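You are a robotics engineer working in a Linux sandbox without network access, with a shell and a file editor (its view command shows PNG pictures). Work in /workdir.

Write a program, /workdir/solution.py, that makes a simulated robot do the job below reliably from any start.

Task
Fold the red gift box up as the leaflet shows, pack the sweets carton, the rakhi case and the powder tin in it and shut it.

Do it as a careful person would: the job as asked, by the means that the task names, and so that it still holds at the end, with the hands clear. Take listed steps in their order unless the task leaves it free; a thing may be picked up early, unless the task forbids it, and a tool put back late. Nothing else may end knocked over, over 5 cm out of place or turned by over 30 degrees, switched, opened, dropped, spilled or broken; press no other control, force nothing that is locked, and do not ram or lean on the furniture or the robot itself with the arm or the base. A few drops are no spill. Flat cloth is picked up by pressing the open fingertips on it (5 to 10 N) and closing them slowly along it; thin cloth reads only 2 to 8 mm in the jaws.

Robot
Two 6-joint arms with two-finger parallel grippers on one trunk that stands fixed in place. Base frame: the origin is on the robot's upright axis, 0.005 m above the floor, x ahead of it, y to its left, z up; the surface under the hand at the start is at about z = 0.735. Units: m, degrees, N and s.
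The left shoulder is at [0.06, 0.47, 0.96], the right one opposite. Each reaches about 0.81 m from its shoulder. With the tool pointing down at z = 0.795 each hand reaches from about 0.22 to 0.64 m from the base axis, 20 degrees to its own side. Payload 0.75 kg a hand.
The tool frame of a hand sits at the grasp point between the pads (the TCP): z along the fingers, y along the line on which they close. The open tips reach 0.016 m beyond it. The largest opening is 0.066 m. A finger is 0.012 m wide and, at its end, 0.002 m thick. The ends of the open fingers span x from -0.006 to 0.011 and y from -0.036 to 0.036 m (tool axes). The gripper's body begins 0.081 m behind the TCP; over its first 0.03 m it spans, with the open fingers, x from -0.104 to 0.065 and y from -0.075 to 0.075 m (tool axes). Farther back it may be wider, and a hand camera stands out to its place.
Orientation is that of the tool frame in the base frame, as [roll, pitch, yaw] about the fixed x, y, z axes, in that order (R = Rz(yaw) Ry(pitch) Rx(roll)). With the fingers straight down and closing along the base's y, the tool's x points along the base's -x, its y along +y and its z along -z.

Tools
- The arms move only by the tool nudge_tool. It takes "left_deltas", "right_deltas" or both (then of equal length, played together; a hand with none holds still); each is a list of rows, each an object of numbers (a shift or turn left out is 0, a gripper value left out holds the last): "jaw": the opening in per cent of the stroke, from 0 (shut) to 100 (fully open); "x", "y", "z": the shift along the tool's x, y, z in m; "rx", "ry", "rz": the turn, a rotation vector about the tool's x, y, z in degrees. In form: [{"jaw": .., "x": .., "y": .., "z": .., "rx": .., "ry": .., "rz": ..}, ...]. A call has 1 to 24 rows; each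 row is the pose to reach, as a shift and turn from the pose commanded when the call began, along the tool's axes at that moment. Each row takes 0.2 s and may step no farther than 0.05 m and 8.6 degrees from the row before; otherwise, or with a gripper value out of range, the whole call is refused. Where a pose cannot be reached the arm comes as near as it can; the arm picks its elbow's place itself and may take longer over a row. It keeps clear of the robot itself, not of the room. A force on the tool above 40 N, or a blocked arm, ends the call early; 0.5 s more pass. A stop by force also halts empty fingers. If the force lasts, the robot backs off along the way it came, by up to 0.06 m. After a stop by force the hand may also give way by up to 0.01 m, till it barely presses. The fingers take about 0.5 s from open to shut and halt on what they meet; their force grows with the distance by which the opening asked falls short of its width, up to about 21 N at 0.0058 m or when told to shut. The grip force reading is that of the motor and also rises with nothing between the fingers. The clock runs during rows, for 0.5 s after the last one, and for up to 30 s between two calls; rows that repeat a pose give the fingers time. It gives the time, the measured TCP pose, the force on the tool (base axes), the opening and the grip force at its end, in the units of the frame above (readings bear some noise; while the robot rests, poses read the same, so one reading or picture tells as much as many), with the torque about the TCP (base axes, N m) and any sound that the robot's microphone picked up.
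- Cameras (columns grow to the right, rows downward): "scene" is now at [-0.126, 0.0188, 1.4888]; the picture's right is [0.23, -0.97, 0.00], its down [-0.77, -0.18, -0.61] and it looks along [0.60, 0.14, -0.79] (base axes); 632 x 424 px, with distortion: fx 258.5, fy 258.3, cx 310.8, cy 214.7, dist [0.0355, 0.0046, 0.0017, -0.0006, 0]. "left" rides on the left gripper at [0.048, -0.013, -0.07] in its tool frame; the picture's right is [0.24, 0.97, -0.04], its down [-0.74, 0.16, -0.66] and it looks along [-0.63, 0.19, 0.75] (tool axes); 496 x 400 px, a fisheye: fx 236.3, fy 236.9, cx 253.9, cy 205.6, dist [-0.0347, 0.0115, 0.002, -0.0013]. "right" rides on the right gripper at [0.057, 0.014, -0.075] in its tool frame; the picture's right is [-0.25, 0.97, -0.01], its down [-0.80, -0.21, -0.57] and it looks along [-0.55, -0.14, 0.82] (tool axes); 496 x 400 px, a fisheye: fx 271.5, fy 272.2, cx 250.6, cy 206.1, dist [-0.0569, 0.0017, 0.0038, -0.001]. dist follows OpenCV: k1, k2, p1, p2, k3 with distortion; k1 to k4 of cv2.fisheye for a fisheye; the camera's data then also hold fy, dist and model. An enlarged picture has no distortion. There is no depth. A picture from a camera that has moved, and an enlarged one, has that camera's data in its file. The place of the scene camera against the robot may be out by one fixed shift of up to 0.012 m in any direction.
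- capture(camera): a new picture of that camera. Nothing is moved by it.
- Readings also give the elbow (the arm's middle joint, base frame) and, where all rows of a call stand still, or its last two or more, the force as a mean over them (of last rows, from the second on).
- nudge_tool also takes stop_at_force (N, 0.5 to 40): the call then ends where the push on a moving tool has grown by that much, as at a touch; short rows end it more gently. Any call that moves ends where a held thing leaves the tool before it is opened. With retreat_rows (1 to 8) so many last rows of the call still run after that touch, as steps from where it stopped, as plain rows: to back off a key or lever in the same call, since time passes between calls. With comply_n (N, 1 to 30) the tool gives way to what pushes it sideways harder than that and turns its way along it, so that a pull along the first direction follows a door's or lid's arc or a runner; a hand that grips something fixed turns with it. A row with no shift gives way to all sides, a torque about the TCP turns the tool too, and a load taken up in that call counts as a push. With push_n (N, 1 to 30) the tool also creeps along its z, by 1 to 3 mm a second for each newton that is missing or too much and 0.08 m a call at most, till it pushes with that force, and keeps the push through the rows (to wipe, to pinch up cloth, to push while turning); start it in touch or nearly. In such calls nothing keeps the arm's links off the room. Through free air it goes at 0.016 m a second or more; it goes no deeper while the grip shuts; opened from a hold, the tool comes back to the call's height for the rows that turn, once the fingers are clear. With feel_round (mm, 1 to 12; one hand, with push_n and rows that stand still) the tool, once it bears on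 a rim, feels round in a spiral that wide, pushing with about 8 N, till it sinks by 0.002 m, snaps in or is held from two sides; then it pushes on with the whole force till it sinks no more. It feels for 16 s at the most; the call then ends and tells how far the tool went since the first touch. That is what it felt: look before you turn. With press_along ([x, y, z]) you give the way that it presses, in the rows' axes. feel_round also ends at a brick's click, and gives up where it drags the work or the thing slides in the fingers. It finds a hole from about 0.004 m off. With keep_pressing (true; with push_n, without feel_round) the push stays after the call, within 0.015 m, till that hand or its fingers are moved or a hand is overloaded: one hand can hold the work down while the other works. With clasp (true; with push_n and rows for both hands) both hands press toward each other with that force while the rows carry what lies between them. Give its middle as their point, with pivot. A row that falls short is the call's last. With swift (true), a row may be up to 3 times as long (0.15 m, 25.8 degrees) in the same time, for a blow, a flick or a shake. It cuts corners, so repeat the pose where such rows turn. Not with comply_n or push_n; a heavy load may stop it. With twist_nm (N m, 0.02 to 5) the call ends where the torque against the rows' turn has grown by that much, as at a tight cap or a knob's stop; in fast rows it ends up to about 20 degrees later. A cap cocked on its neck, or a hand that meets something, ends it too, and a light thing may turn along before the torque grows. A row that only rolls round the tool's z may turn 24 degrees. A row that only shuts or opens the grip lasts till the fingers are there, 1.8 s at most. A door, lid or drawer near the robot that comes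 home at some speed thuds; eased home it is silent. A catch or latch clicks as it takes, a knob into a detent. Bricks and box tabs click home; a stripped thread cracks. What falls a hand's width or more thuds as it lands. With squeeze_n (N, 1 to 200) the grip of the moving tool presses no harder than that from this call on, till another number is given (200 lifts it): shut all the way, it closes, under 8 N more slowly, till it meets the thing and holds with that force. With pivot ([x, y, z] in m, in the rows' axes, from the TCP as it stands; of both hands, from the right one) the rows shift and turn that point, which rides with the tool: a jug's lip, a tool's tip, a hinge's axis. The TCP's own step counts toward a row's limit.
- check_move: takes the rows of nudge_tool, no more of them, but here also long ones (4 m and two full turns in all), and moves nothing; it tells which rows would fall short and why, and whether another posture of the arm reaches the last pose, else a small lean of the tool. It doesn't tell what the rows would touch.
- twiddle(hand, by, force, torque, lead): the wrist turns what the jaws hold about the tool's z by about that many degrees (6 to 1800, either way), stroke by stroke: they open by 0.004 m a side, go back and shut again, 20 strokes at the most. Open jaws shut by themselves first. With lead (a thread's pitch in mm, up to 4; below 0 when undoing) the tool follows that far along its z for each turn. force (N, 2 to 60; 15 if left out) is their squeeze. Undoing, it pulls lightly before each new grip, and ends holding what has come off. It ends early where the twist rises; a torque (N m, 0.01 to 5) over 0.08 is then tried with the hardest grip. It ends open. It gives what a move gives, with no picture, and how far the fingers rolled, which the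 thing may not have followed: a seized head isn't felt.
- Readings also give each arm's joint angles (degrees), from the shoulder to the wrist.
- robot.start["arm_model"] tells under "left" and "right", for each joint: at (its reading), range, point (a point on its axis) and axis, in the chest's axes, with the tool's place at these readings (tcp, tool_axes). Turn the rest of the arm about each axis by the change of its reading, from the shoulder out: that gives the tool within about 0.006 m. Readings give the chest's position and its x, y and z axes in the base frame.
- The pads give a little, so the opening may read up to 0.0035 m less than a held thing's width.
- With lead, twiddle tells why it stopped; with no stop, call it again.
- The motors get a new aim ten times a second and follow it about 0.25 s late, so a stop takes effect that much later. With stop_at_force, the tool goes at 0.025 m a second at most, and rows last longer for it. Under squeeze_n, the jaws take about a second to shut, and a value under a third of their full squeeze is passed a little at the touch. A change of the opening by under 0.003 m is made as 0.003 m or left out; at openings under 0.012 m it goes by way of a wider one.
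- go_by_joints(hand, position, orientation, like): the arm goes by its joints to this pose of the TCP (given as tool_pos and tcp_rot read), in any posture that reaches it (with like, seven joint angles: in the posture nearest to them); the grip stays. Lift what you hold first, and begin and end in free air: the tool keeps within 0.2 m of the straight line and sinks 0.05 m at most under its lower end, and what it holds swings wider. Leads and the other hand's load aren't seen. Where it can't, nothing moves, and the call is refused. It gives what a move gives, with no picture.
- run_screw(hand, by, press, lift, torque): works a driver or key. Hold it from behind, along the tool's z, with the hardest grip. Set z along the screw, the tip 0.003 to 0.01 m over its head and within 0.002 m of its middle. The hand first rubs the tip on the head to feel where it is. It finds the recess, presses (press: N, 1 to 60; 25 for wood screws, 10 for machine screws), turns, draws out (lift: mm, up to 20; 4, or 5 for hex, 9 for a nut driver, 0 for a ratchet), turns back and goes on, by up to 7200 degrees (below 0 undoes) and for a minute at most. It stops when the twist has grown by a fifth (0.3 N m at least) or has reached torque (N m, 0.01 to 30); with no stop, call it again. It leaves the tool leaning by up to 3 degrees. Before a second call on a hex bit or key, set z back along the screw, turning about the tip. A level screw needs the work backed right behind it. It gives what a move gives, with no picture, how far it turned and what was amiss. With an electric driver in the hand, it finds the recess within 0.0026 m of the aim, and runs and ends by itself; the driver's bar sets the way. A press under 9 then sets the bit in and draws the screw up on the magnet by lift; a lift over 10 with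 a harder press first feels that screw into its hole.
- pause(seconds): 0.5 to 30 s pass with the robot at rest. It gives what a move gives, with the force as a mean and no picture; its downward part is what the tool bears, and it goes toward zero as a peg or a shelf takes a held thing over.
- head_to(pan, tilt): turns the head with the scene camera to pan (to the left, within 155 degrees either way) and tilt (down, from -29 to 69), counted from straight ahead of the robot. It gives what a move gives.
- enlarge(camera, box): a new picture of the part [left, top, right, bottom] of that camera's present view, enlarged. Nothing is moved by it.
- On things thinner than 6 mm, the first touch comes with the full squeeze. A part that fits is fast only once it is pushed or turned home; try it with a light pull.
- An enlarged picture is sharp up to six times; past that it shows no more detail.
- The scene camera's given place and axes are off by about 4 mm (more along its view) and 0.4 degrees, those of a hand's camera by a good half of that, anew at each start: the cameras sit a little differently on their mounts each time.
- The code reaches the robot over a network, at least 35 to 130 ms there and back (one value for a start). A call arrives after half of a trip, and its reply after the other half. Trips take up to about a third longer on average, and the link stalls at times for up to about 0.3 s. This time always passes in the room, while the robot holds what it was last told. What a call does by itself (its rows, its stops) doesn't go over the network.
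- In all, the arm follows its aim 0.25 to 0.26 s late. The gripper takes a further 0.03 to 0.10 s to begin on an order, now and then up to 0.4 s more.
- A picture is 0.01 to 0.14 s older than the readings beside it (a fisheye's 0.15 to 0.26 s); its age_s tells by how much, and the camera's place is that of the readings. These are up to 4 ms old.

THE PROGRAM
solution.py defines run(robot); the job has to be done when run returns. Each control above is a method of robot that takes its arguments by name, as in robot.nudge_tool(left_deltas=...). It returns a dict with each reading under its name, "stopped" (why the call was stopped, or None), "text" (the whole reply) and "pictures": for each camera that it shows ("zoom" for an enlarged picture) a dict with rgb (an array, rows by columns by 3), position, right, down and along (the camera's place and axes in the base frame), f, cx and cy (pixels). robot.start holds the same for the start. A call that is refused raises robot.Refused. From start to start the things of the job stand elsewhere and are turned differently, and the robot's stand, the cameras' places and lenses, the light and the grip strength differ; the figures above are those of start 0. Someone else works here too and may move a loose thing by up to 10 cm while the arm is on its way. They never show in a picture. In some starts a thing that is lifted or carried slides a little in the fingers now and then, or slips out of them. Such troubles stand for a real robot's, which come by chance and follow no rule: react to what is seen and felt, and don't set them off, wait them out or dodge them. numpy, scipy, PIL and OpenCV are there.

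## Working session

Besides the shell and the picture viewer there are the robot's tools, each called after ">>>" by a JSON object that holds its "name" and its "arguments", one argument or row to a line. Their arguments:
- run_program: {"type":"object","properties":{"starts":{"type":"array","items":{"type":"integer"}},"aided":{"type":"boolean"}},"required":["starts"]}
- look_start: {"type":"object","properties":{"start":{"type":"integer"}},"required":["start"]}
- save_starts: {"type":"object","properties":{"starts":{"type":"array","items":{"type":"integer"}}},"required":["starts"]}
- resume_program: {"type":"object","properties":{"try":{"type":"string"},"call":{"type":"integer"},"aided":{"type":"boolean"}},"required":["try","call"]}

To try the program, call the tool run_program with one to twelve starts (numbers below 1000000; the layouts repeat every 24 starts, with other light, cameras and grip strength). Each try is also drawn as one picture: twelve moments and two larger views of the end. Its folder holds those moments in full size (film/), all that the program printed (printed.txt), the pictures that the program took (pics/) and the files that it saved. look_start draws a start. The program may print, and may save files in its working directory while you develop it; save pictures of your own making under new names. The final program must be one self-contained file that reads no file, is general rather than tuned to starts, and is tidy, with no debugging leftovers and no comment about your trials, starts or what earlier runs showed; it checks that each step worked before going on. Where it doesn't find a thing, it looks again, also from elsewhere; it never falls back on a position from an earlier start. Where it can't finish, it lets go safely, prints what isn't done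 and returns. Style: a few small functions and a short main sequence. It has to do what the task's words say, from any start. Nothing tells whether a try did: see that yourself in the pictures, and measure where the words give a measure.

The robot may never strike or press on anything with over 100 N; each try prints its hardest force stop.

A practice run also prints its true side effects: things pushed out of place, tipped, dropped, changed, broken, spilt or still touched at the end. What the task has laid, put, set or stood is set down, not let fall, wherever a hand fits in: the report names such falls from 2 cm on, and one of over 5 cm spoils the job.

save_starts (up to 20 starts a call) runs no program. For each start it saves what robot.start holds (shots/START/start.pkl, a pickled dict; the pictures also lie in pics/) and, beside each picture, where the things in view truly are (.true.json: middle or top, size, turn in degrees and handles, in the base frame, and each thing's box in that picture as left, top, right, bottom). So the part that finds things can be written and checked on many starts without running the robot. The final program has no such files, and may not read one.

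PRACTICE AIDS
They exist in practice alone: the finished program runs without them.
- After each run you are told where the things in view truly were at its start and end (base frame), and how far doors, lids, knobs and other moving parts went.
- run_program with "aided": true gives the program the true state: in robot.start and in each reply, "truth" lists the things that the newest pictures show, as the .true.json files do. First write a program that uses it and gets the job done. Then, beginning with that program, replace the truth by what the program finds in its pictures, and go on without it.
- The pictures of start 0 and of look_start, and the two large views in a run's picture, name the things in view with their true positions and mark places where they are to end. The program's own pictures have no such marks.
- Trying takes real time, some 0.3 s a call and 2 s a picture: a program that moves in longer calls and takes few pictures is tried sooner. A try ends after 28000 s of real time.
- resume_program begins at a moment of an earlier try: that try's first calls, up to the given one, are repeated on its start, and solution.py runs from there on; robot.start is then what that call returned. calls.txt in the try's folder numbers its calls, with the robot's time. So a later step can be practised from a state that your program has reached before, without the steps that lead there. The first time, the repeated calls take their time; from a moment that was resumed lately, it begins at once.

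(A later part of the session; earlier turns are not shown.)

>>> {"name": "run_program", "arguments": {
  "starts": [732,733,734,735,736,737]
}}

```text
start 732: the program ran to its end; ended at 1119 s after 608 calls; force stops 0; side effects: none; picture: runs/128_start732/film.png
truly, at the start (base frame, m): red gift box middle [0.433, -0.241, 0.738], turned 149.0 degrees; sweets carton middle [0.37, 0.075, 0.757], turned 3.0 degrees; red gift box inside top [0.432, -0.242, 0.739], turned 149.0 degrees; rakhi case middle [0.382, 0.156, 0.755], turned 174.0 degrees; powder tin middle [0.387, 0.238, 0.755], turned 32.0 degrees; red gift box right side middle [0.332, -0.181, 0.738], turned to 0.0 degrees (shut 90.0, open 0.0); small project board middle [0.395, 0.145, 0.742], turned 172.0 degrees; red gift box right front ear middle [0.384, -0.094, 0.738], turned to -0.0 degrees (shut 90.0, open 0.0); red gift box right back ear middle [0.281, -0.267, 0.738], turned to 0.0 degrees (shut 90.0, open 0.0); red gift box front wall middle [0.484, -0.154, 0.738], turned to -0.0 degrees (shut 90.0, open 0.0); red gift box back wall middle [0.381, -0.327, 0.738], turned to -0.0 degrees (shut 90.0, open 0.0); red gift box wall top middle [0.499, -0.13, 0.738], turned to -0.0 degrees (shut 90.0, open 0.0); red gift box inner wall middle [0.513, -0.106, 0.738], turned to -0.0 degrees (shut 90.0, open 0.0); red gift box right lid wing middle [0.237, -0.359, 0.738], turned to 0.0 degrees (shut 90.0, open 0.0); red gift box lid middle [0.332, -0.411, 0.738], turned to 0.0 degrees (shut 90.0, open 0.0); red gift box left side middle [0.533, -0.3, 0.738], turned to -0.0 degrees (shut 90.0, open 0.0)
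truly, at the end (base frame, m): red gift box middle [0.356, -0.262, 0.738], turned -178.0 degrees; sweets carton middle [0.359, -0.3, 0.749], turned -177.0 degrees; red gift box inside top [0.356, -0.264, 0.739], turned -178.0 degrees; rakhi case middle [0.324, -0.239, 0.748], turned 1.0 degrees; powder tin middle [0.39, -0.237, 0.748], turned -56.0 degrees; red gift box right back ear middle [0.295, -0.337, 0.764], turned to 89.7 degrees (shut 90.0, open 0.0); red gift box back wall middle [0.359, -0.338, 0.764], turned to 87.9 degrees (shut 90.0, open 0.0); red gift box left back ear middle [0.422, -0.333, 0.764], turned to 89.7 degrees (shut 90.0, open 0.0); red gift box lid middle [0.357, -0.268, 0.788], turned to 93.4 degrees (shut 90.0, open 0.0); red gift box right lid wing middle [0.269, -0.268, 0.768], turned to 88.9 degrees (shut 90.0, open 0.0); red gift box right side middle [0.265, -0.265, 0.764], turned to 89.4 degrees (shut 90.0, open 0.0)
truly, parts that move: red gift box right side turns from 90 (shut) to 0 (open) degrees: 0 at the start, 0 to 143.1 on the way, 89.4 at the end; red gift box right front ear turns from 90 (shut) to 0 (open) degrees: -0 at the start, -11 to 141.9 on the way, 89.6 at the end; red gift box right back ear turns from 90 (shut) to 0 (open) degrees: 0 at the start, -10.9 to 142.8 on the way, 89.7 at the end; red gift box front wall turns from 90 (shut) to 0 (open) degrees: -0 at the start, -0.8 to 90.7 on the way, 89.5 at the end; red gift box back wall turns from 90 (shut) to 0 (open) degrees: -0 at the start, -2.3 to 89 on the way, 87.9 at the end; red gift box wall top turns from 90 (shut) to 0 (open) degrees: -0 at the start, -0.1 to 92 on the way, 90.4 at the end; red gift box inner wall turns from 90 (shut) to 0 (open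) degrees: -0 at the start, -3.2 to 126.2 on the way, 88.8 at the end; red gift box right lid wing turns from 90 (shut) to 0 (open) degrees: 0 at the start, -2.2 to 149.8 on the way, 88.9 at the end
The box is folded, packed and shut.

start 733: the program ran to its end; ended at 1296 s after 682 calls; force stops 0; side effects: none; picture: runs/128_start733/film.png
truly, at the start (base frame, m): red gift box middle [0.301, -0.134, 0.734], turned -152.0 degrees; sweets carton middle [0.347, 0.137, 0.753], turned 64.0 degrees; red gift box inside top [0.301, -0.135, 0.735], turned -152.0 degrees; rakhi case middle [0.435, 0.108, 0.752], turned -44.0 degrees; powder tin middle [0.503, 0.059, 0.751], turned 115.0 degrees; small project board middle [0.419, 0.113, 0.738], turned 65.0 degrees; red gift box left front ear middle [0.356, 0.01, 0.734], turned to -0.0 degrees (shut 90.0, open 0.0); red gift box inner wall middle [0.227, 0.004, 0.734], turned to -0.0 degrees (shut 90.0, open 0.0); red gift box back wall middle [0.348, -0.223, 0.734], turned to -0.0 degrees (shut 90.0, open 0.0); red gift box wall top middle [0.24, -0.021, 0.734], turned to -0.0 degrees (shut 90.0, open 0.0); red gift box front wall middle [0.253, -0.046, 0.734], turned to -0.0 degrees (shut 90.0, open 0.0); red gift box left back ear middle [0.451, -0.167, 0.734], turned to 0.0 degrees (shut 90.0, open 0.0); red gift box lid middle [0.394, -0.309, 0.734], turned to 0.0 degrees (shut 90.0, open 0.0); red gift box left side middle [0.404, -0.079, 0.734], turned to -0.0 degrees (shut 90.0, open 0.0); red gift box left lid wing middle [0.491, -0.261, 0.734], turned to 0.0 degrees (shut 90.0, open 0.0); red gift box right back ear middle [0.245, -0.278, 0.734], turned to 0.0 degrees (shut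 90.0, open 0.0)
truly, at the end (base frame, m): red gift box middle [0.364, -0.256, 0.734], turned -178.0 degrees; sweets carton middle [0.364, -0.293, 0.746], turned -178.0 degrees; red gift box inside top [0.364, -0.257, 0.735], turned -178.0 degrees; rakhi case middle [0.332, -0.23, 0.745], turned -89.0 degrees; powder tin middle [0.398, -0.226, 0.744], turned 117.0 degrees; red gift box right back ear middle [0.303, -0.33, 0.761], turned to 89.5 degrees (shut 90.0, open 0.0); red gift box back wall middle [0.366, -0.331, 0.761], turned to 87.7 degrees (shut 90.0, open 0.0); red gift box left back ear middle [0.43, -0.326, 0.761], turned to 89.5 degrees (shut 90.0, open 0.0); red gift box right lid wing middle [0.276, -0.261, 0.767], turned to 89.1 degrees (shut 90.0, open 0.0); red gift box lid middle [0.364, -0.261, 0.787], turned to 91.8 degrees (shut 90.0, open 0.0); red gift box right side middle [0.273, -0.259, 0.761], turned to 89.2 degrees (shut 90.0, open 0.0)
truly, parts that move: red gift box left front ear turns from 90 (shut) to 0 (open) degrees: -0 at the start, -13.8 to 142.5 on the way, 89.6 at the end; red gift box inner wall turns from 90 (shut) to 0 (open) degrees: -0 at the start, -4.7 to 125.8 on the way, 89.9 at the end; red gift box back wall turns from 90 (shut) to 0 (open) degrees: -0 at the start, -2.2 to 89.4 on the way, 87.7 at the end; red gift box wall top turns from 90 (shut) to 0 (open) degrees: -0 at the start, -0.1 to 90.3 on the way, 89.3 at the end; red gift box front wall turns from 90 (shut) to 0 (open) degrees: -0 at the start, -3.2 to 90.8 on the way, 89.5 at the end; red gift box left back ear turns from 90 (shut) to 0 (open) degrees: 0 at the start, -13.7 to 142.6 on the way, 89.5 at the end; red gift box lid turns from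 90 (shut) to 0 (open) degrees: 0 at the start, -1.1 to 91.8 on the way, 91.8 at the end; red gift box left side turns from 90 (shut) to 0 (open) degrees: -0 at the start, -0 to 144.4 on the way, 89.2 at the end
The box is folded, packed and shut.

start 734: the program ran to its end; ended at 1140 s after 609 calls; force stops 0; side effects: none; picture: runs/128_start734/film.png
truly, at the start (base frame, m): red gift box middle [0.363, -0.154, 0.731], turned -156.0 degrees; sweets carton middle [0.287, 0.127, 0.751], turned -94.0 degrees; red gift box inside top [0.364, -0.155, 0.732], turned -156.0 degrees; rakhi case middle [0.386, 0.123, 0.749], turned 82.0 degrees; powder tin middle [0.45, 0.095, 0.749], turned 28.0 degrees; small project board middle [0.383, 0.127, 0.735], turned 80.0 degrees; red gift box inner wall middle [0.3, -0.01, 0.731], turned to -0.0 degrees (shut 90.0, open 0.0); red gift box right side middle [0.256, -0.201, 0.731], turned to -0.0 degrees (shut 90.0, open 0.0); red gift box wall top middle [0.311, -0.035, 0.731], turned to -0.0 degrees (shut 90.0, open 0.0); red gift box front wall middle [0.323, -0.061, 0.731], turned to -0.0 degrees (shut 90.0, open 0.0); red gift box left front ear middle [0.43, -0.014, 0.731], turned to -0.0 degrees (shut 90.0, open 0.0); red gift box right front ear middle [0.215, -0.107, 0.731], turned to -0.0 degrees (shut 90.0, open 0.0); red gift box back wall middle [0.403, -0.246, 0.731], turned to -0.0 degrees (shut 90.0, open 0.0); red gift box right back ear middle [0.296, -0.292, 0.731], turned to 0.0 degrees (shut 90.0, open 0.0); red gift box left side middle [0.47, -0.107, 0.731], turned to -0.0 degrees (shut 90.0, open 0.0); red gift box left back ear middle [0.51, -0.199, 0.731], turned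 to 0.0 degrees (shut 90.0, open 0.0)
truly, at the end (base frame, m): red gift box middle [0.355, -0.254, 0.731], turned -179.0 degrees; sweets carton middle [0.351, -0.292, 0.743], turned -178.0 degrees; red gift box inside top [0.355, -0.256, 0.732], turned -179.0 degrees; rakhi case middle [0.322, -0.23, 0.742], turned -179.0 degrees; powder tin middle [0.386, -0.231, 0.742], turned -62.0 degrees; red gift box right back ear middle [0.294, -0.328, 0.758], turned to 89.5 degrees (shut 90.0, open 0.0); red gift box back wall middle [0.357, -0.33, 0.758], turned to 87.7 degrees (shut 90.0, open 0.0); red gift box left back ear middle [0.421, -0.325, 0.758], turned to 89.5 degrees (shut 90.0, open 0.0); red gift box lid middle [0.355, -0.26, 0.785], turned to 91.0 degrees (shut 90.0, open 0.0); red gift box right lid wing middle [0.267, -0.258, 0.765], turned to 88.0 degrees (shut 90.0, open 0.0); red gift box right side middle [0.264, -0.257, 0.758], turned to 89.4 degrees (shut 90.0, open 0.0)
truly, parts that move: red gift box inner wall turns from 90 (shut) to 0 (open) degrees: -0 at the start, -3.4 to 126.3 on the way, 88.6 at the end; red gift box right side turns from 90 (shut) to 0 (open) degrees: -0 at the start, -0 to 142.8 on the way, 89.4 at the end; red gift box wall top turns from 90 (shut) to 0 (open) degrees: -0 at the start, -0.2 to 91.9 on the way, 90.6 at the end; red gift box front wall turns from 90 (shut) to 0 (open) degrees: -0 at the start, -3.9 to 90.7 on the way, 89.5 at the end; red gift box left front ear turns from 90 (shut) to 0 (open) degrees: -0 at the start, -11.8 to 143 on the way, 89.6 at the end; red gift box right front ear turns from 90 (shut) to 0 (open) degrees: -0 at the start, -10.8 to 143.3 on the way, 89.6 at the end; red gift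 box back wall turns from 90 (shut) to 0 (open) degrees: -0 at the start, -2.4 to 90.5 on the way, 87.7 at the end; red gift box right back ear turns from 90 (shut) to 0 (open) degrees: 0 at the start, -10.8 to 142.3 on the way, 89.5 at the end
The box is folded, packed and shut.

start 735: the program ran to its end; ended at 1197 s after 645 calls; force stops 0; side effects: none; picture: runs/128_start735/film.png
truly, at the start (base frame, m): red gift box middle [0.361, -0.257, 0.736], turned 163.0 degrees; sweets carton middle [0.385, 0.047, 0.753], turned -8.0 degrees; red gift box inside top [0.361, -0.258, 0.737], turned 163.0 degrees; rakhi case middle [0.396, 0.13, 0.753], turned -96.0 degrees; powder tin middle [0.397, 0.233, 0.753], turned -154.0 degrees; red gift box front wall middle [0.39, -0.161, 0.736], turned to -0.0 degrees (shut 90.0, open 0.0); red gift box left side middle [0.473, -0.291, 0.736], turned to -0.0 degrees (shut 90.0, open 0.0); red gift box wall top middle [0.398, -0.134, 0.736], turned to -0.0 degrees (shut 90.0, open 0.0); red gift box left front ear middle [0.502, -0.193, 0.736], turned to -0.0 degrees (shut 90.0, open 0.0); red gift box inner wall middle [0.406, -0.107, 0.736], turned to -0.0 degrees (shut 90.0, open 0.0); red gift box back wall middle [0.332, -0.354, 0.736], turned to -0.0 degrees (shut 90.0, open 0.0); red gift box right side middle [0.249, -0.224, 0.736], turned to -0.0 degrees (shut 90.0, open 0.0); red gift box right front ear middle [0.278, -0.127, 0.736], turned to -0.0 degrees (shut 90.0, open 0.0); red gift box left back ear middle [0.445, -0.386, 0.736], turned to 0.0 degrees (shut 90.0, open 0.0); gift box leaflet middle [0.65, -0.222, 0.867], turned -81.0 degrees; red gift box right back ear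 middle [0.221, -0.32, 0.736], turned to 0.0 degrees (shut 90.0, open 0.0)
truly, at the end (base frame, m): red gift box middle [0.354, -0.263, 0.736], turned -179.0 degrees; sweets carton middle [0.352, -0.301, 0.747], turned 1.0 degrees; red gift box inside top [0.354, -0.264, 0.737], turned -179.0 degrees; rakhi case middle [0.323, -0.238, 0.746], turned -89.0 degrees; powder tin middle [0.388, -0.238, 0.747], turned 118.0 degrees; red gift box right back ear middle [0.291, -0.337, 0.762], turned to 89.5 degrees (shut 90.0, open 0.0); red gift box back wall middle [0.355, -0.339, 0.762], turned to 87.7 degrees (shut 90.0, open 0.0); red gift box left back ear middle [0.418, -0.334, 0.762], turned to 89.5 degrees (shut 90.0, open 0.0); red gift box lid middle [0.354, -0.269, 0.788], turned to 92.1 degrees (shut 90.0, open 0.0); red gift box right lid wing middle [0.266, -0.266, 0.768], turned to 89.0 degrees (shut 90.0, open 0.0); red gift box right side middle [0.262, -0.265, 0.762], turned to 89.2 degrees (shut 90.0, open 0.0)
truly, parts that move: red gift box front wall turns from 90 (shut) to 0 (open) degrees: -0 at the start, -3.7 to 90.6 on the way, 89.5 at the end; red gift box left side turns from 90 (shut) to 0 (open) degrees: -0 at the start, -0 to 144 on the way, 89.2 at the end; red gift box wall top turns from 90 (shut) to 0 (open) degrees: -0 at the start, -4.3 to 88.9 on the way, 87.4 at the end; red gift box left front ear turns from 90 (shut) to 0 (open) degrees: -0 at the start, -13 to 142.4 on the way, 89.6 at the end; red gift box inner wall turns from 90 (shut) to 0 (open) degrees: -0 at the start, -1.2 to 126.6 on the way, 91.8 at the end; red gift box back wall turns from 90 (shut) to 0 (open) degrees: -0 at the start, -2.4 to 89.5 on the way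, 87.7 at the end; red gift box right side turns from 90 (shut) to 0 (open) degrees: -0 at the start, -0 to 143.2 on the way, 89.2 at the end; red gift box right front ear turns from 90 (shut) to 0 (open) degrees: -0 at the start, -11.2 to 142.3 on the way, 89.6 at the end
The box is folded, packed and shut.

start 736: the program ran to its end; ended at 1140 s after 623 calls; force stops 0; side effects: none; picture: runs/128_start736/film.png
truly, at the start (base frame, m): red gift box middle [0.437, -0.258, 0.739], turned 162.0 degrees; sweets carton middle [0.446, 0.094, 0.757], turned 22.0 degrees; red gift box inside top [0.437, -0.259, 0.74], turned 162.0 degrees; rakhi case middle [0.429, 0.166, 0.756], turned 99.0 degrees; powder tin middle [0.395, 0.281, 0.756], turned 76.0 degrees; small project board middle [0.423, 0.175, 0.742], turned -169.0 degrees; red gift box right side middle [0.326, -0.221, 0.739], turned to 0.0 degrees (shut 90.0, open 0.0); red gift box right front ear middle [0.358, -0.125, 0.739], turned to -0.0 degrees (shut 90.0, open 0.0); red gift box right back ear middle [0.295, -0.316, 0.739], turned to 0.0 degrees (shut 90.0, open 0.0); red gift box front wall middle [0.469, -0.162, 0.739], turned to -0.0 degrees (shut 90.0, open 0.0); red gift box wall top middle [0.478, -0.135, 0.739], turned to -0.0 degrees (shut 90.0, open 0.0); red gift box inner wall middle [0.487, -0.109, 0.739], turned to -0.0 degrees (shut 90.0, open 0.0); red gift box back wall middle [0.405, -0.353, 0.739], turned to -0.0 degrees (shut 90.0, open 0.0); red gift box right lid wing middle [0.271, -0.415, 0.739], turned to 0.0 degrees (shut 90.0, open 0.0); red gift box left side middle [0.548, -0.295, 0.739], turned to -0.0 degrees (shut 90.0, open 0.0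); red gift box left front ear middle [0.58, -0.198, 0.739], turned to -0.0 degrees (shut 90.0, open 0.0)
truly, at the end (base frame, m): red gift box middle [0.358, -0.26, 0.739], turned -178.0 degrees; sweets carton middle [0.36, -0.297, 0.75], turned 2.0 degrees; red gift box inside top [0.358, -0.261, 0.74], turned -178.0 degrees; rakhi case middle [0.327, -0.233, 0.749], turned -178.0 degrees; powder tin middle [0.393, -0.229, 0.749], turned 172.0 degrees; red gift box right back ear middle [0.298, -0.335, 0.765], turned to 89.5 degrees (shut 90.0, open 0.0); red gift box back wall middle [0.361, -0.335, 0.765], turned to 87.8 degrees (shut 90.0, open 0.0); red gift box left back ear middle [0.425, -0.329, 0.765], turned to 89.5 degrees (shut 90.0, open 0.0); red gift box right lid wing middle [0.271, -0.265, 0.77], turned to 88.9 degrees (shut 90.0, open 0.0); red gift box lid middle [0.359, -0.265, 0.791], turned to 92.4 degrees (shut 90.0, open 0.0); red gift box right side middle [0.267, -0.263, 0.765], turned to 89.3 degrees (shut 90.0, open 0.0)
truly, parts that move: red gift box right side turns from 90 (shut) to 0 (open) degrees: 0 at the start, 0 to 143.2 on the way, 89.3 at the end; red gift box right front ear turns from 90 (shut) to 0 (open) degrees: -0 at the start, -11.2 to 143.5 on the way, 89.6 at the end; red gift box right back ear turns from 90 (shut) to 0 (open) degrees: 0 at the start, -11.2 to 142.3 on the way, 89.5 at the end; red gift box front wall turns from 90 (shut) to 0 (open) degrees: -0 at the start, -4.8 to 90.5 on the way, 89.5 at the end; red gift box wall top turns from 90 (shut) to 0 (open) degrees: -0 at the start, -4 to 91.9 on the way, 89.9 at the end; red gift box inner wall turns from 90 (shut) to 0 (open) degrees: -0 at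 the start, -0 to 126.6 on the way, 89.3 at the end; red gift box back wall turns from 90 (shut) to 0 (open) degrees: -0 at the start, -2.2 to 90.5 on the way, 87.8 at the end; red gift box right lid wing turns from 90 (shut) to 0 (open) degrees: 0 at the start, -0.9 to 150.4 on the way, 88.9 at the end
The box is folded, packed and shut.

start 737: the program ran to its end; ended at 1170 s after 630 calls; force stops 0; side effects: none; picture: runs/128_start737/film.png
truly, at the start (base frame, m): red gift box middle [0.356, -0.113, 0.746], turned -151.0 degrees; sweets carton middle [0.518, 0.183, 0.765], turned -120.0 degrees; red gift box inside top [0.357, -0.114, 0.747], turned -151.0 degrees; rakhi case middle [0.44, 0.209, 0.763], turned 22.0 degrees; powder tin middle [0.349, 0.232, 0.765], turned 177.0 degrees; small project board middle [0.431, 0.216, 0.75], turned -105.0 degrees; red gift box left front ear middle [0.41, 0.032, 0.746], turned to -0.0 degrees (shut 90.0, open 0.0); red gift box front wall middle [0.308, -0.024, 0.746], turned to -0.0 degrees (shut 90.0, open 0.0); red gift box wall top middle [0.294, 0.0, 0.746], turned to -0.0 degrees (shut 90.0, open 0.0); red gift box inner wall middle [0.281, 0.025, 0.746], turned to -0.0 degrees (shut 90.0, open 0.0); red gift box right front ear middle [0.205, -0.08, 0.746], turned to -0.0 degrees (shut 90.0, open 0.0); red gift box right side middle [0.254, -0.169, 0.746], turned to -0.0 degrees (shut 90.0, open 0.0); red gift box left side middle [0.459, -0.056, 0.746], turned to -0.0 degrees (shut 90.0, open 0.0); red gift box back wall middle [0.405, -0.201, 0.746], turned to -0.0 degrees (shut 90.0, open 0.0); red gift box right back ear middle [0.302, -0.256, 0.746], turned to 0.0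 degrees (shut 90.0, open 0.0); red gift box left back ear middle [0.507, -0.144, 0.746], turned to 0.0 degrees (shut 90.0, open 0.0)
truly, at the end (base frame, m): red gift box middle [0.369, -0.249, 0.746], turned -172.0 degrees; sweets carton middle [0.374, -0.286, 0.757], turned 7.0 degrees; red gift box inside top [0.369, -0.25, 0.747], turned -172.0 degrees; rakhi case middle [0.336, -0.228, 0.755], turned 7.0 degrees; powder tin middle [0.401, -0.219, 0.757], turned -86.0 degrees; red gift box right back ear middle [0.316, -0.329, 0.772], turned to 89.5 degrees (shut 90.0, open 0.0); red gift box back wall middle [0.379, -0.324, 0.772], turned to 87.7 degrees (shut 90.0, open 0.0); red gift box right lid wing middle [0.282, -0.263, 0.778], turned to 89.1 degrees (shut 90.0, open 0.0); red gift box right side middle [0.279, -0.261, 0.772], turned to 89.2 degrees (shut 90.0, open 0.0); red gift box left back ear middle [0.442, -0.312, 0.772], turned to 89.5 degrees (shut 90.0, open 0.0); red gift box lid middle [0.37, -0.255, 0.798], turned to 92.3 degrees (shut 90.0, open 0.0)
truly, parts that move: red gift box left front ear turns from 90 (shut) to 0 (open) degrees: -0 at the start, -8.1 to 142.1 on the way, 89.6 at the end; red gift box front wall turns from 90 (shut) to 0 (open) degrees: -0 at the start, -0.8 to 90.9 on the way, 89.5 at the end; red gift box wall top turns from 90 (shut) to 0 (open) degrees: -0 at the start, -4.2 to 90.4 on the way, 89.1 at the end; red gift box inner wall turns from 90 (shut) to 0 (open) degrees: -0 at the start, -3.2 to 127.2 on the way, 90.1 at the end; red gift box right front ear turns from 90 (shut) to 0 (open) degrees: -0 at the start, -8.3 to 142.7 on the way, 89.6 at the end; red gift box right side turns from 90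 (shut) to 0 (open) degrees: -0 at the start, -0 to 141.7 on the way, 89.2 at the end; red gift box left side turns from 90 (shut) to 0 (open) degrees: -0 at the start, -0 to 141.6 on the way, 89.2 at the end; red gift box back wall turns from 90 (shut) to 0 (open) degrees: -0 at the start, -2.3 to 90.5 on the way, 87.7 at the end
The box is folded, packed and shut.
```

```bash
cd /workdir && cmp solution.py old/final_128.py && echo same; ls runs/128_start732/film | tail -5; for s in 732 733 734 735 736 737; do echo "== $s"; cat runs/128_start$s/printed.txt; grep go_by runs/128_start$s/calls.txt | cut -c1-40; done
```

```text
same
07_553s.png
08_688s.png
09_814s.png
10_1004s.png
11_1119s.png
== 732
The box is folded, packed and shut.
1 2.3 s go_by_joints
2 4.7 s go_by_joints
608 1119.0 s go_by_joints
== 733
The box is folded, packed and shut.
1 2.3 s go_by_joints
2 4.7 s go_by_joints
96 164.1 s go_by_joints
97 164.9 s go_by_joints
145 256.1 s go_by_joints
682 1295.6 s go_by_joints
== 734
The box is folded, packed and shut.
1 2.3 s go_by_joints
2 4.7 s go_by_joints
609 1139.6 s go_by_joints
== 735
The box is folded, packed and shut.
1 2.3 s go_by_joints
2 4.4 s go_by_joints
181 316.6 s go_by_joints
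182 317.4 s go_by_joints
645 1196.8 s go_by_joints
== 736
The box is folded, packed and shut.
1 2.3 s go_by_joints
2 4.7 s go_by_joints
79 135.5 s go_by_joints
136 236.6 s go_by_joints
137 237.4 s go_by_joints
537 995.5 s go_by_joints
623 1140.0 s go_by_joints
== 737
The box is folded, packed and shut.
1 2.0 s go_by_joints
2 4.7 s go_by_joints
484 933.8 s go_by_joints
630 1170.3 s go_by_joints
```

View /workdir/runs/128_start733/film.png

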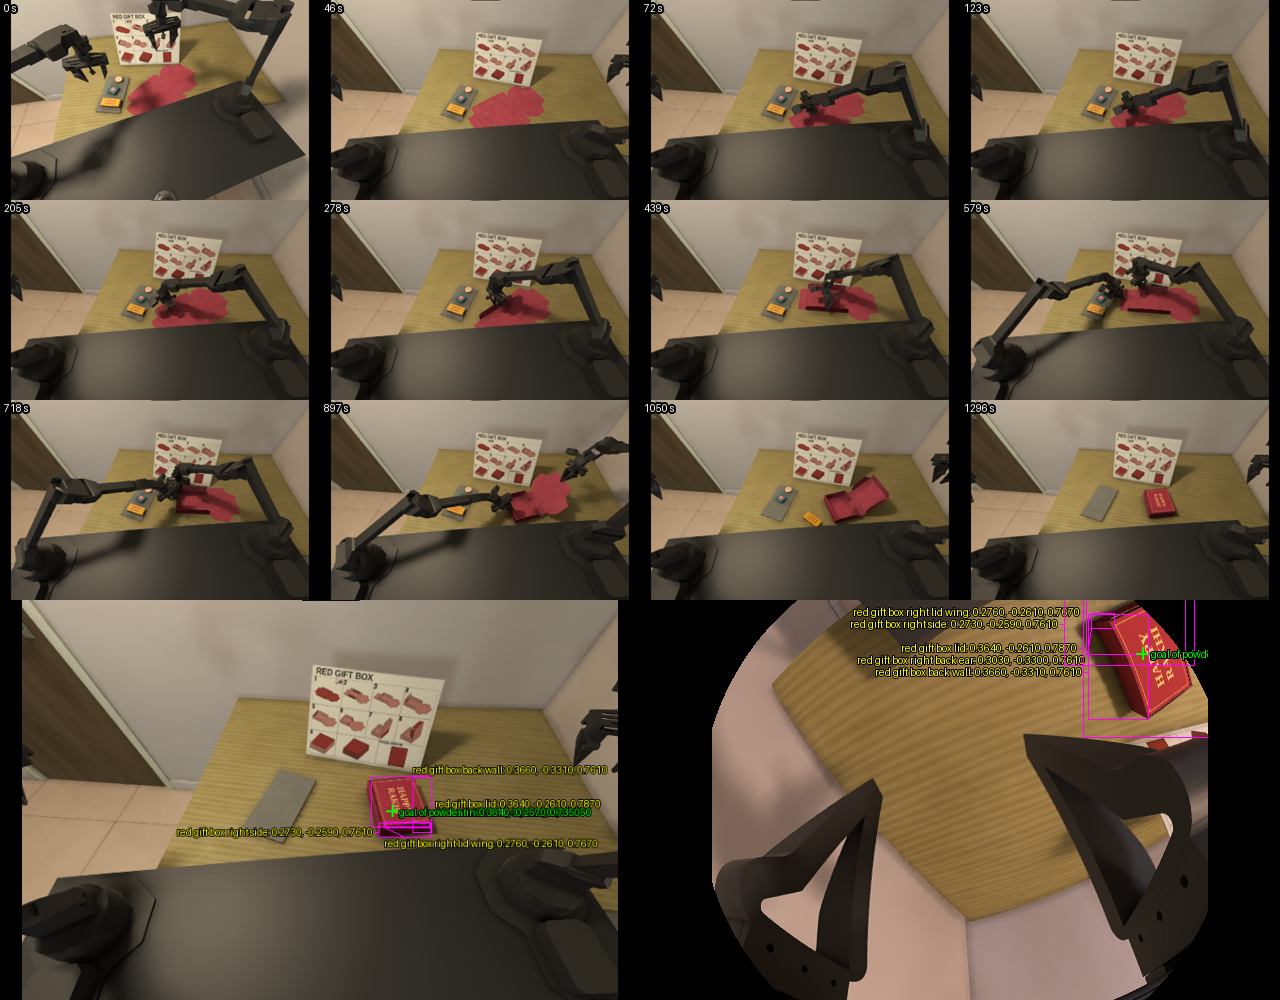

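```bash
cd /workdir && cat src/g_pack.py src/h_main.py; cat tmp/cs; awk '$2>1000 && $2<1110' runs/128_start733/calls.txt | cut -c1-120 | head -70
```

```text
# ---------------------------------------------------------------- packing

SLOTS = {"sweets carton": (0, -36, CARD), "rakhi case": (-30, 27, CARD), "powder tin": (36, 27, CARD)}
BEHIND_FLAP = 60.5
FINGER_GAP = 4
GENTLE = 15
EASY = 10000


def obstacles(rig, name):
    """The box's standing panels and the other gifts, as blocks."""
    panels = [Block(T @ pose((corners.min(0) + corners.max(0)) / 2), np.ptp(corners, axis=0))
              for T, (parent, corners) in zip(rig.belief.frames.values(), PANELS.values()) if parent]
    return panels + [block for other, block in rig.blocks.items() if other in GIFTS and other != name]


def turns(name):
    return [pose(R=rot(Z * angle)) for angle in range(0, 360, GIFTS[name].symmetry or 45)]


def holds(rig, name, frame):
    """For each hand and lean, the roomiest pose that holds a gift at a place: its cramp, and the pose."""
    blocks, opening, best = obstacles(rig, name), min(66, rig.blocks[name].size[1] + 2 * FINGER_GAP), {}
    for hand, lean in product(HANDS, (0, 12, -12, 25, -25, 40, -40)):
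        options = []
        for turn in turns(name):
            T = frame @ turn @ pose(Z * (4 + abs(lean) / 15), attitude(0, lean))
            centres, radii = arm_balls(hand, joints(hand, T), opening)
            room = min((block.distance(centres) - radii).min() for block in blocks)
            options.append((rig.cramp(hand, [T, raised(T, 65)]) + shortfall(3 * room + 8) + 20 * abs(lean), T))
        best[hand, lean] = min(options, key=lambda option: option[0])
    return best


def transfer(starts, ends):
    """The best hold to carry a gift with from one place to another: cramp, hand and the poses at both."""
    key = min(starts, key=lambda key: starts[key][0] + ends[key][0])
    return starts[key][0] + ends[key][0], key[0], starts[key][1], ends[key][1]


def free_places(rig, name):
    """Some places for a gift, wholly on the board or wholly on the table, that are in easy reach of both hands."""
    size, board, places = rig.blocks[name].size, rig.blocks["board"], []
    blocks = obstacles(rig, name) + [rig.blocks["leaflet"]]
    rim = outline(GIFTS["rakhi case"], size)[0][::4]
    for point, yaw in product(grid(range(260, 560, 20), np.arange(-220, 200, 20)).reshape(-1, 3), range(0, GIFTS[name].symmetry or 1, 45)):
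        frame = pose(ground(rig, point, name), rot(Z * yaw))
        points = apply(frame, rim)
        edge = board.distance(points, 2)
        if (edge.max() < 0 or edge.min() > 14) and rig.on_table(points[::4]) > 0:
            room = min(block.distance(points + 12 * Z).min() for block in blocks)
            stretch = max(norm((point - SHOULDER[hand])[:2]) - reach for hand, reach in (("right", 540), ("left", 620)))
            places += [(max(stretch, 0) - 3 * min(room, 35), frame)] * bool(room > 12)
    chosen = []
    for _, frame in sorted(places, key=lambda place: place[0]):
        if all(norm((frame - other)[:3, 3]) + norm(rotvec(inv(frame) @ other)) > 50 for other in chosen):
            chosen.append(frame)
    return chosen[:6]


def plan_transfer(rig, name):
    """The next move of a gift, straight into its slot if that is easy, else to a place from which it is, and its cramp."""
    starts, ends = holds(rig, name, rig.blocks[name].frame), holds(rig, name, rig.belief.box @ pose(SLOTS[name]))
    plans = [transfer(starts, ends)]
    if plans[0][0] > min(cramp for cramp, _ in ends.values()) + 4000:
        for between in (holds(rig, name, frame) for frame in free_places(rig, name)):
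            cramp, *move = transfer(starts, between)
            plans.append((cramp + transfer(between, ends)[0] + 2500, *move))
    cramp, *move = min(plans, key=lambda plan: plan[0])
    return cramp, name, *move


def carry(rig, name, hand, end):
    """Carry a gift to a pose of the hand, no higher than it has to be to pass over what lies on the way."""
    start, radius = rig.aimed(hand), norm(rig.blocks[name].size[:2]) / 2 + 25
    path, edges = rig.across(hand, start, end, 20), edges_in_space(rig.belief.x)[0]
    walls = edges[edges[:, 2] < rig.belief.x[2] + WALL + 5]
    for T in path:
        T[2, 3] = walls[norm(walls[:, :2] - T[:2, 3], axis=1) < radius, 2].max(initial=rig.belief.x[2] + 28) + 19
    rig.move(hand, *path, step=21)
    rig.settle(hand, 1.2)
    rig.move(hand, raised(end, 8), step=12)
    rig.move(hand, raised(end, -1), step=3)


def move_gift(rig, name, hand, start, end):
    """Pick a gift up, after a close look at it, and set it down elsewhere."""
    seen = rig.blocks[name]
    rig.park(OTHER[hand])
    rig.travel(hand, raised(start @ pose(-50 * Z), 25), jaw=66, rest=2)
    require(sight(rig, name, rig.view(hand), seen.frame[:3, 3], 16, slack=0.15), f"the {name} was moved")
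    frame = max((rig.blocks[name].frame @ turn for turn in turns(name)), key=lambda T: np.vdot(T[:3, :3], seen.frame[:3, :3]))
    frame[2, 3] = seen.frame[2, 3]
    start, width = frame @ inv(seen.frame) @ start, seen.size[1]
    rig.move(hand, raised(start, 24), jaw=min(66, width + 3 * FINGER_GAP))
    rig.settle(hand)
    now, share = refine(rig.belief.x, rig.view(hand), GIFTS[name], rig.blocks[name])
    require(share > 0.4 and norm((now.frame - frame)[:2, 3]) < 7, f"the {name} was moved")
    rig.move(hand, start, step=6)
    require(abs(rig.grip(hand, 0, GENTLE) - width) < 7, f"the fingers missed the {name}")
    try:
        carry(rig, name, hand, end)
    except Failed:
        if abs(rig.grip(hand, 0, GENTLE) - width) < 7:
            carry(rig, name, hand, start)
        raise
    rig.grip(hand, min(66, width + 2 * FINGER_GAP), GENTLE)
    rig.move(hand, raised(end, 70), step=15, rest=1)
    rig.blocks[name] = Block(end @ inv(start) @ frame, seen.size)


PACKING = Need("right", 66, [[pose(slot, attitude(0, 0)) for slot in SLOTS.values()]])


def in_slot(rig, name):
    """Whether a gift lies in its slot, clear of where the lid's flap comes down."""
    frame = inv(rig.belief.box) @ rig.blocks[name].frame
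    foremost = apply(frame, outline(GIFTS[name], rig.blocks[name].size)[0])[:, 1].max()
    return norm(frame[:3, 3] - SLOTS[name]) < 10 and foremost < BEHIND_FLAP


def find_again(rig, name):
    """Find a gift from the head or, where something hides it, from a hand that passes from its last place to the box."""
    if find_gift(rig, name):
        return
    for roll, point in product((0, 80), np.linspace(rig.blocks[name].frame[:3, 3], rig.belief.x[:3], 3)):
        hand = nearer_hand(point)
        rig.park(OTHER[hand])
        rig.travel(hand, lookout(rig, hand, apply(inv(rig.belief.box), point + 130 * Z), 0, 0, roll), jaw=66, rest=2)
        if sight(rig, name, rig.view(hand), point, 90):
            return
    raise Failed(f"the {name} isn't in sight")


def draw_nearer(rig, name):
    """Reach over a gift with slanting fingers and draw it toward the nearer shoulder."""
    block = rig.blocks[name]
    middle = apply(block.frame, Z * (block.size[2] - 10))
    hand = nearer_hand(middle)
    out = unit((middle - SHOULDER[hand]) * [1, 1, 0])
    ahead = middle + np.outer(range(100), out)
    behind = ahead[block.distance(ahead) < 22][-1]
    path = [min((pose(behind - way * out, attitude(bearing(out), lean)) for lean in range(0, 56, 4)), key=lambda T: rig.cramp(hand, [T]))
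            for way in (0, 45, 90)]
    rig.park(OTHER[hand])
    rig.travel(hand, raised(path[0], 30), jaw=28)
    rig.settle(hand, 1.2)
    rig.move(hand, *path, step=6)
    rig.move(hand, pose(10 * out + 40 * Z) @ path[-1])


def easiest_move(rig, names):
    plans = []
    for name in names:
        if all(cramp > EASY for cramp, *_ in plans):
            plans.append(plan_transfer(rig, name))
    return min(plans, key=lambda plan: plan[0])[1:]


def pack(rig):
    """Set the gifts down in their slots, by way of a place between the hands if need be, until all are seen there."""
    for _ in range(20):
        rig.look()
        make_room(rig, PACKING)
        for name in GIFTS:
            find_again(rig, name)
        waiting = [name for name in GIFTS if not in_slot(rig, name)]
        if not waiting:
            rig.blocks = {name: block for name, block in rig.blocks.items() if name not in GIFTS}
            return
        name, hand, start, end = easiest_move(rig, waiting)
        try:
            if min(rig.margins(hand, start)) < 0:
                draw_nearer(rig, name)
            else:
                move_gift(rig, name, hand, start, end)
            rig.park(hand)
        except Failed:
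            let_go(rig)
    raise Failed("the gifts aren't all in their places")

# ---------------------------------------------------------------- the job

LID_DOUBTS = [sweep("back", "lid", flap=0) + sweep("back", "lid", flap=60), "flap", *WING_GRIPS]
STEPS = [("find the box and the gifts", survey, []),
         ("raise the sides", raise_sides, []),
         ("bring the box between the hands", bring_in_left, []),
         ("turn the front ears in", lambda rig: turn_ears(rig, "front", ON_INNER_WALL), ["far front ear", "near front ear"]),
         ("raise and lock the front wall", lock_front, [sweep("front", "inner", rim=16) + [TRAY]]),
         ("turn the back ears in", lambda rig: turn_ears(rig, "back", ON_RIM), ["far back ear", "near back ear"]),
         ("raise the back wall and crease the lid", crease_lid, LID_DOUBTS),
         ("pack the gifts", pack, []),
         ("shut the lid", shut, LID_DOUBTS)]


def take_stock(rig, doubts):
    """See from the head, and then from a hand as well, where the box is and how its creases stand."""
    rig.belief.expect("pitch", 0, 0.01)
    for name, angle in rig.belief.angles.items():
        rig.belief.expect(name, angle, 0.5 if name in TRAY and "click" in rig.heard else 0.1 + abs(angle) / 20)
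    rig.look(doubts=doubts[:1], shift=10)
    rig.travel("right", lookout(rig, "right", (0, -50, rig.clear_height() - rig.belief.x[2] + 40), 0, 0, -45), jaw=66, rest=2)
    rig.look("right", doubts=doubts)
    rig.park("right")


def attempt(rig, step, doubts):
    """Do a step; after a mishap let go, take stock and try again. Returns the last complaint, if any."""
    complaint = None
    for _ in range(7):
        try:
            rig.retrying = bool(complaint)
            if rig.retrying and rig.table is not None:
                take_stock(rig, doubts)
            return step(rig)
        except (Failed, rig.robot.Refused) as mishap:
            complaint = str(mishap)
            let_go(rig)
    return complaint


def run(robot):
    rig = Rig(robot)
    for k, (_, step, doubts) in enumerate(STEPS):
        if complaint := attempt(rig, step, doubts):
            print(f"Stopped because {complaint}. Not done:", "; ".join(what for what, _, _ in STEPS[k:]))
            return
    let_go(rig)
    print("The box is folded, packed and shut.")
#!/bin/bash
# cs run a b : compact calls
python3 - $1 $2 $3 <<'P'
import sys
L=[l.split() for l in open('/workdir/runs/%s/calls.txt'%sys.argv[1]) if l[0].isdigit()];a,b=map(int,sys.argv[2:4]);o=[]
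for p,l in zip(L,L[1:]):
    if a<=int(l[0])<=b:
        d=float(l[1])-float(p[1]);o.append({'nud':'%.1f'%d,'enl':'[%s]Z'%l[0],'cap':'C','go_':'HOME','pau':'P','hea':'H'}[l[3][:3]])
print(' '.join(o))
P
507 1000.1 s capture
508 1006.2 s nudge_tool
509 1007.8 s nudge_tool
510 1007.9 s enlarge
511 1008.2 s enlarge
512 1008.6 s enlarge
513 1008.8 s enlarge
514 1012.2 s nudge_tool
515 1018.0 s nudge_tool
516 1018.1 s capture
517 1019.7 s nudge_tool
518 1020.7 s nudge_tool
519 1021.7 s nudge_tool
520 1022.5 s nudge_tool
521 1022.6 s capture
522 1024.2 s nudge_tool
523 1026.0 s nudge_tool
524 1030.6 s nudge_tool
525 1034.7 s nudge_tool
526 1035.5 s nudge_tool
527 1036.5 s nudge_tool
528 1037.3 s nudge_tool
529 1038.5 s nudge_tool
530 1039.7 s nudge_tool
531 1041.1 s nudge_tool
532 1042.9 s nudge_tool
533 1047.3 s nudge_tool
534 1049.9 s nudge_tool
535 1050.0 s enlarge
536 1050.3 s enlarge
537 1050.6 s enlarge
538 1050.8 s enlarge
539 1056.4 s nudge_tool
540 1056.5 s capture
541 1057.9 s nudge_tool
542 1058.0 s capture
543 1059.5 s nudge_tool
544 1061.4 s nudge_tool
545 1065.2 s nudge_tool
546 1066.0 s nudge_tool
547 1067.6 s nudge_tool
548 1068.8 s nudge_tool
549 1071.1 s nudge_tool
550 1072.8 s nudge_tool
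551 1076.3 s nudge_tool
552 1076.3 s enlarge
553 1076.6 s enlarge
554 1077.0 s enlarge
555 1077.2 s enlarge
556 1083.5 s nudge_tool
557 1083.6 s capture
558 1084.9 s nudge_tool
559 1085.7 s nudge_tool
560 1086.5 s nudge_tool
561 1087.5 s nudge_tool
562 1087.6 s capture
563 1089.3 s nudge_tool
564 1091.1 s nudge_tool
565 1095.3 s nudge_tool
566 1097.1 s nudge_tool
567 1098.1 s nudge_tool
568 1099.1 s nudge_tool
569 1100.5 s nudge_tool
570 1101.7 s nudge_tool
571 1102.9 s nudge_tool
572 1104.7 s nudge_tool
573 1109.3 s nudge_tool
```

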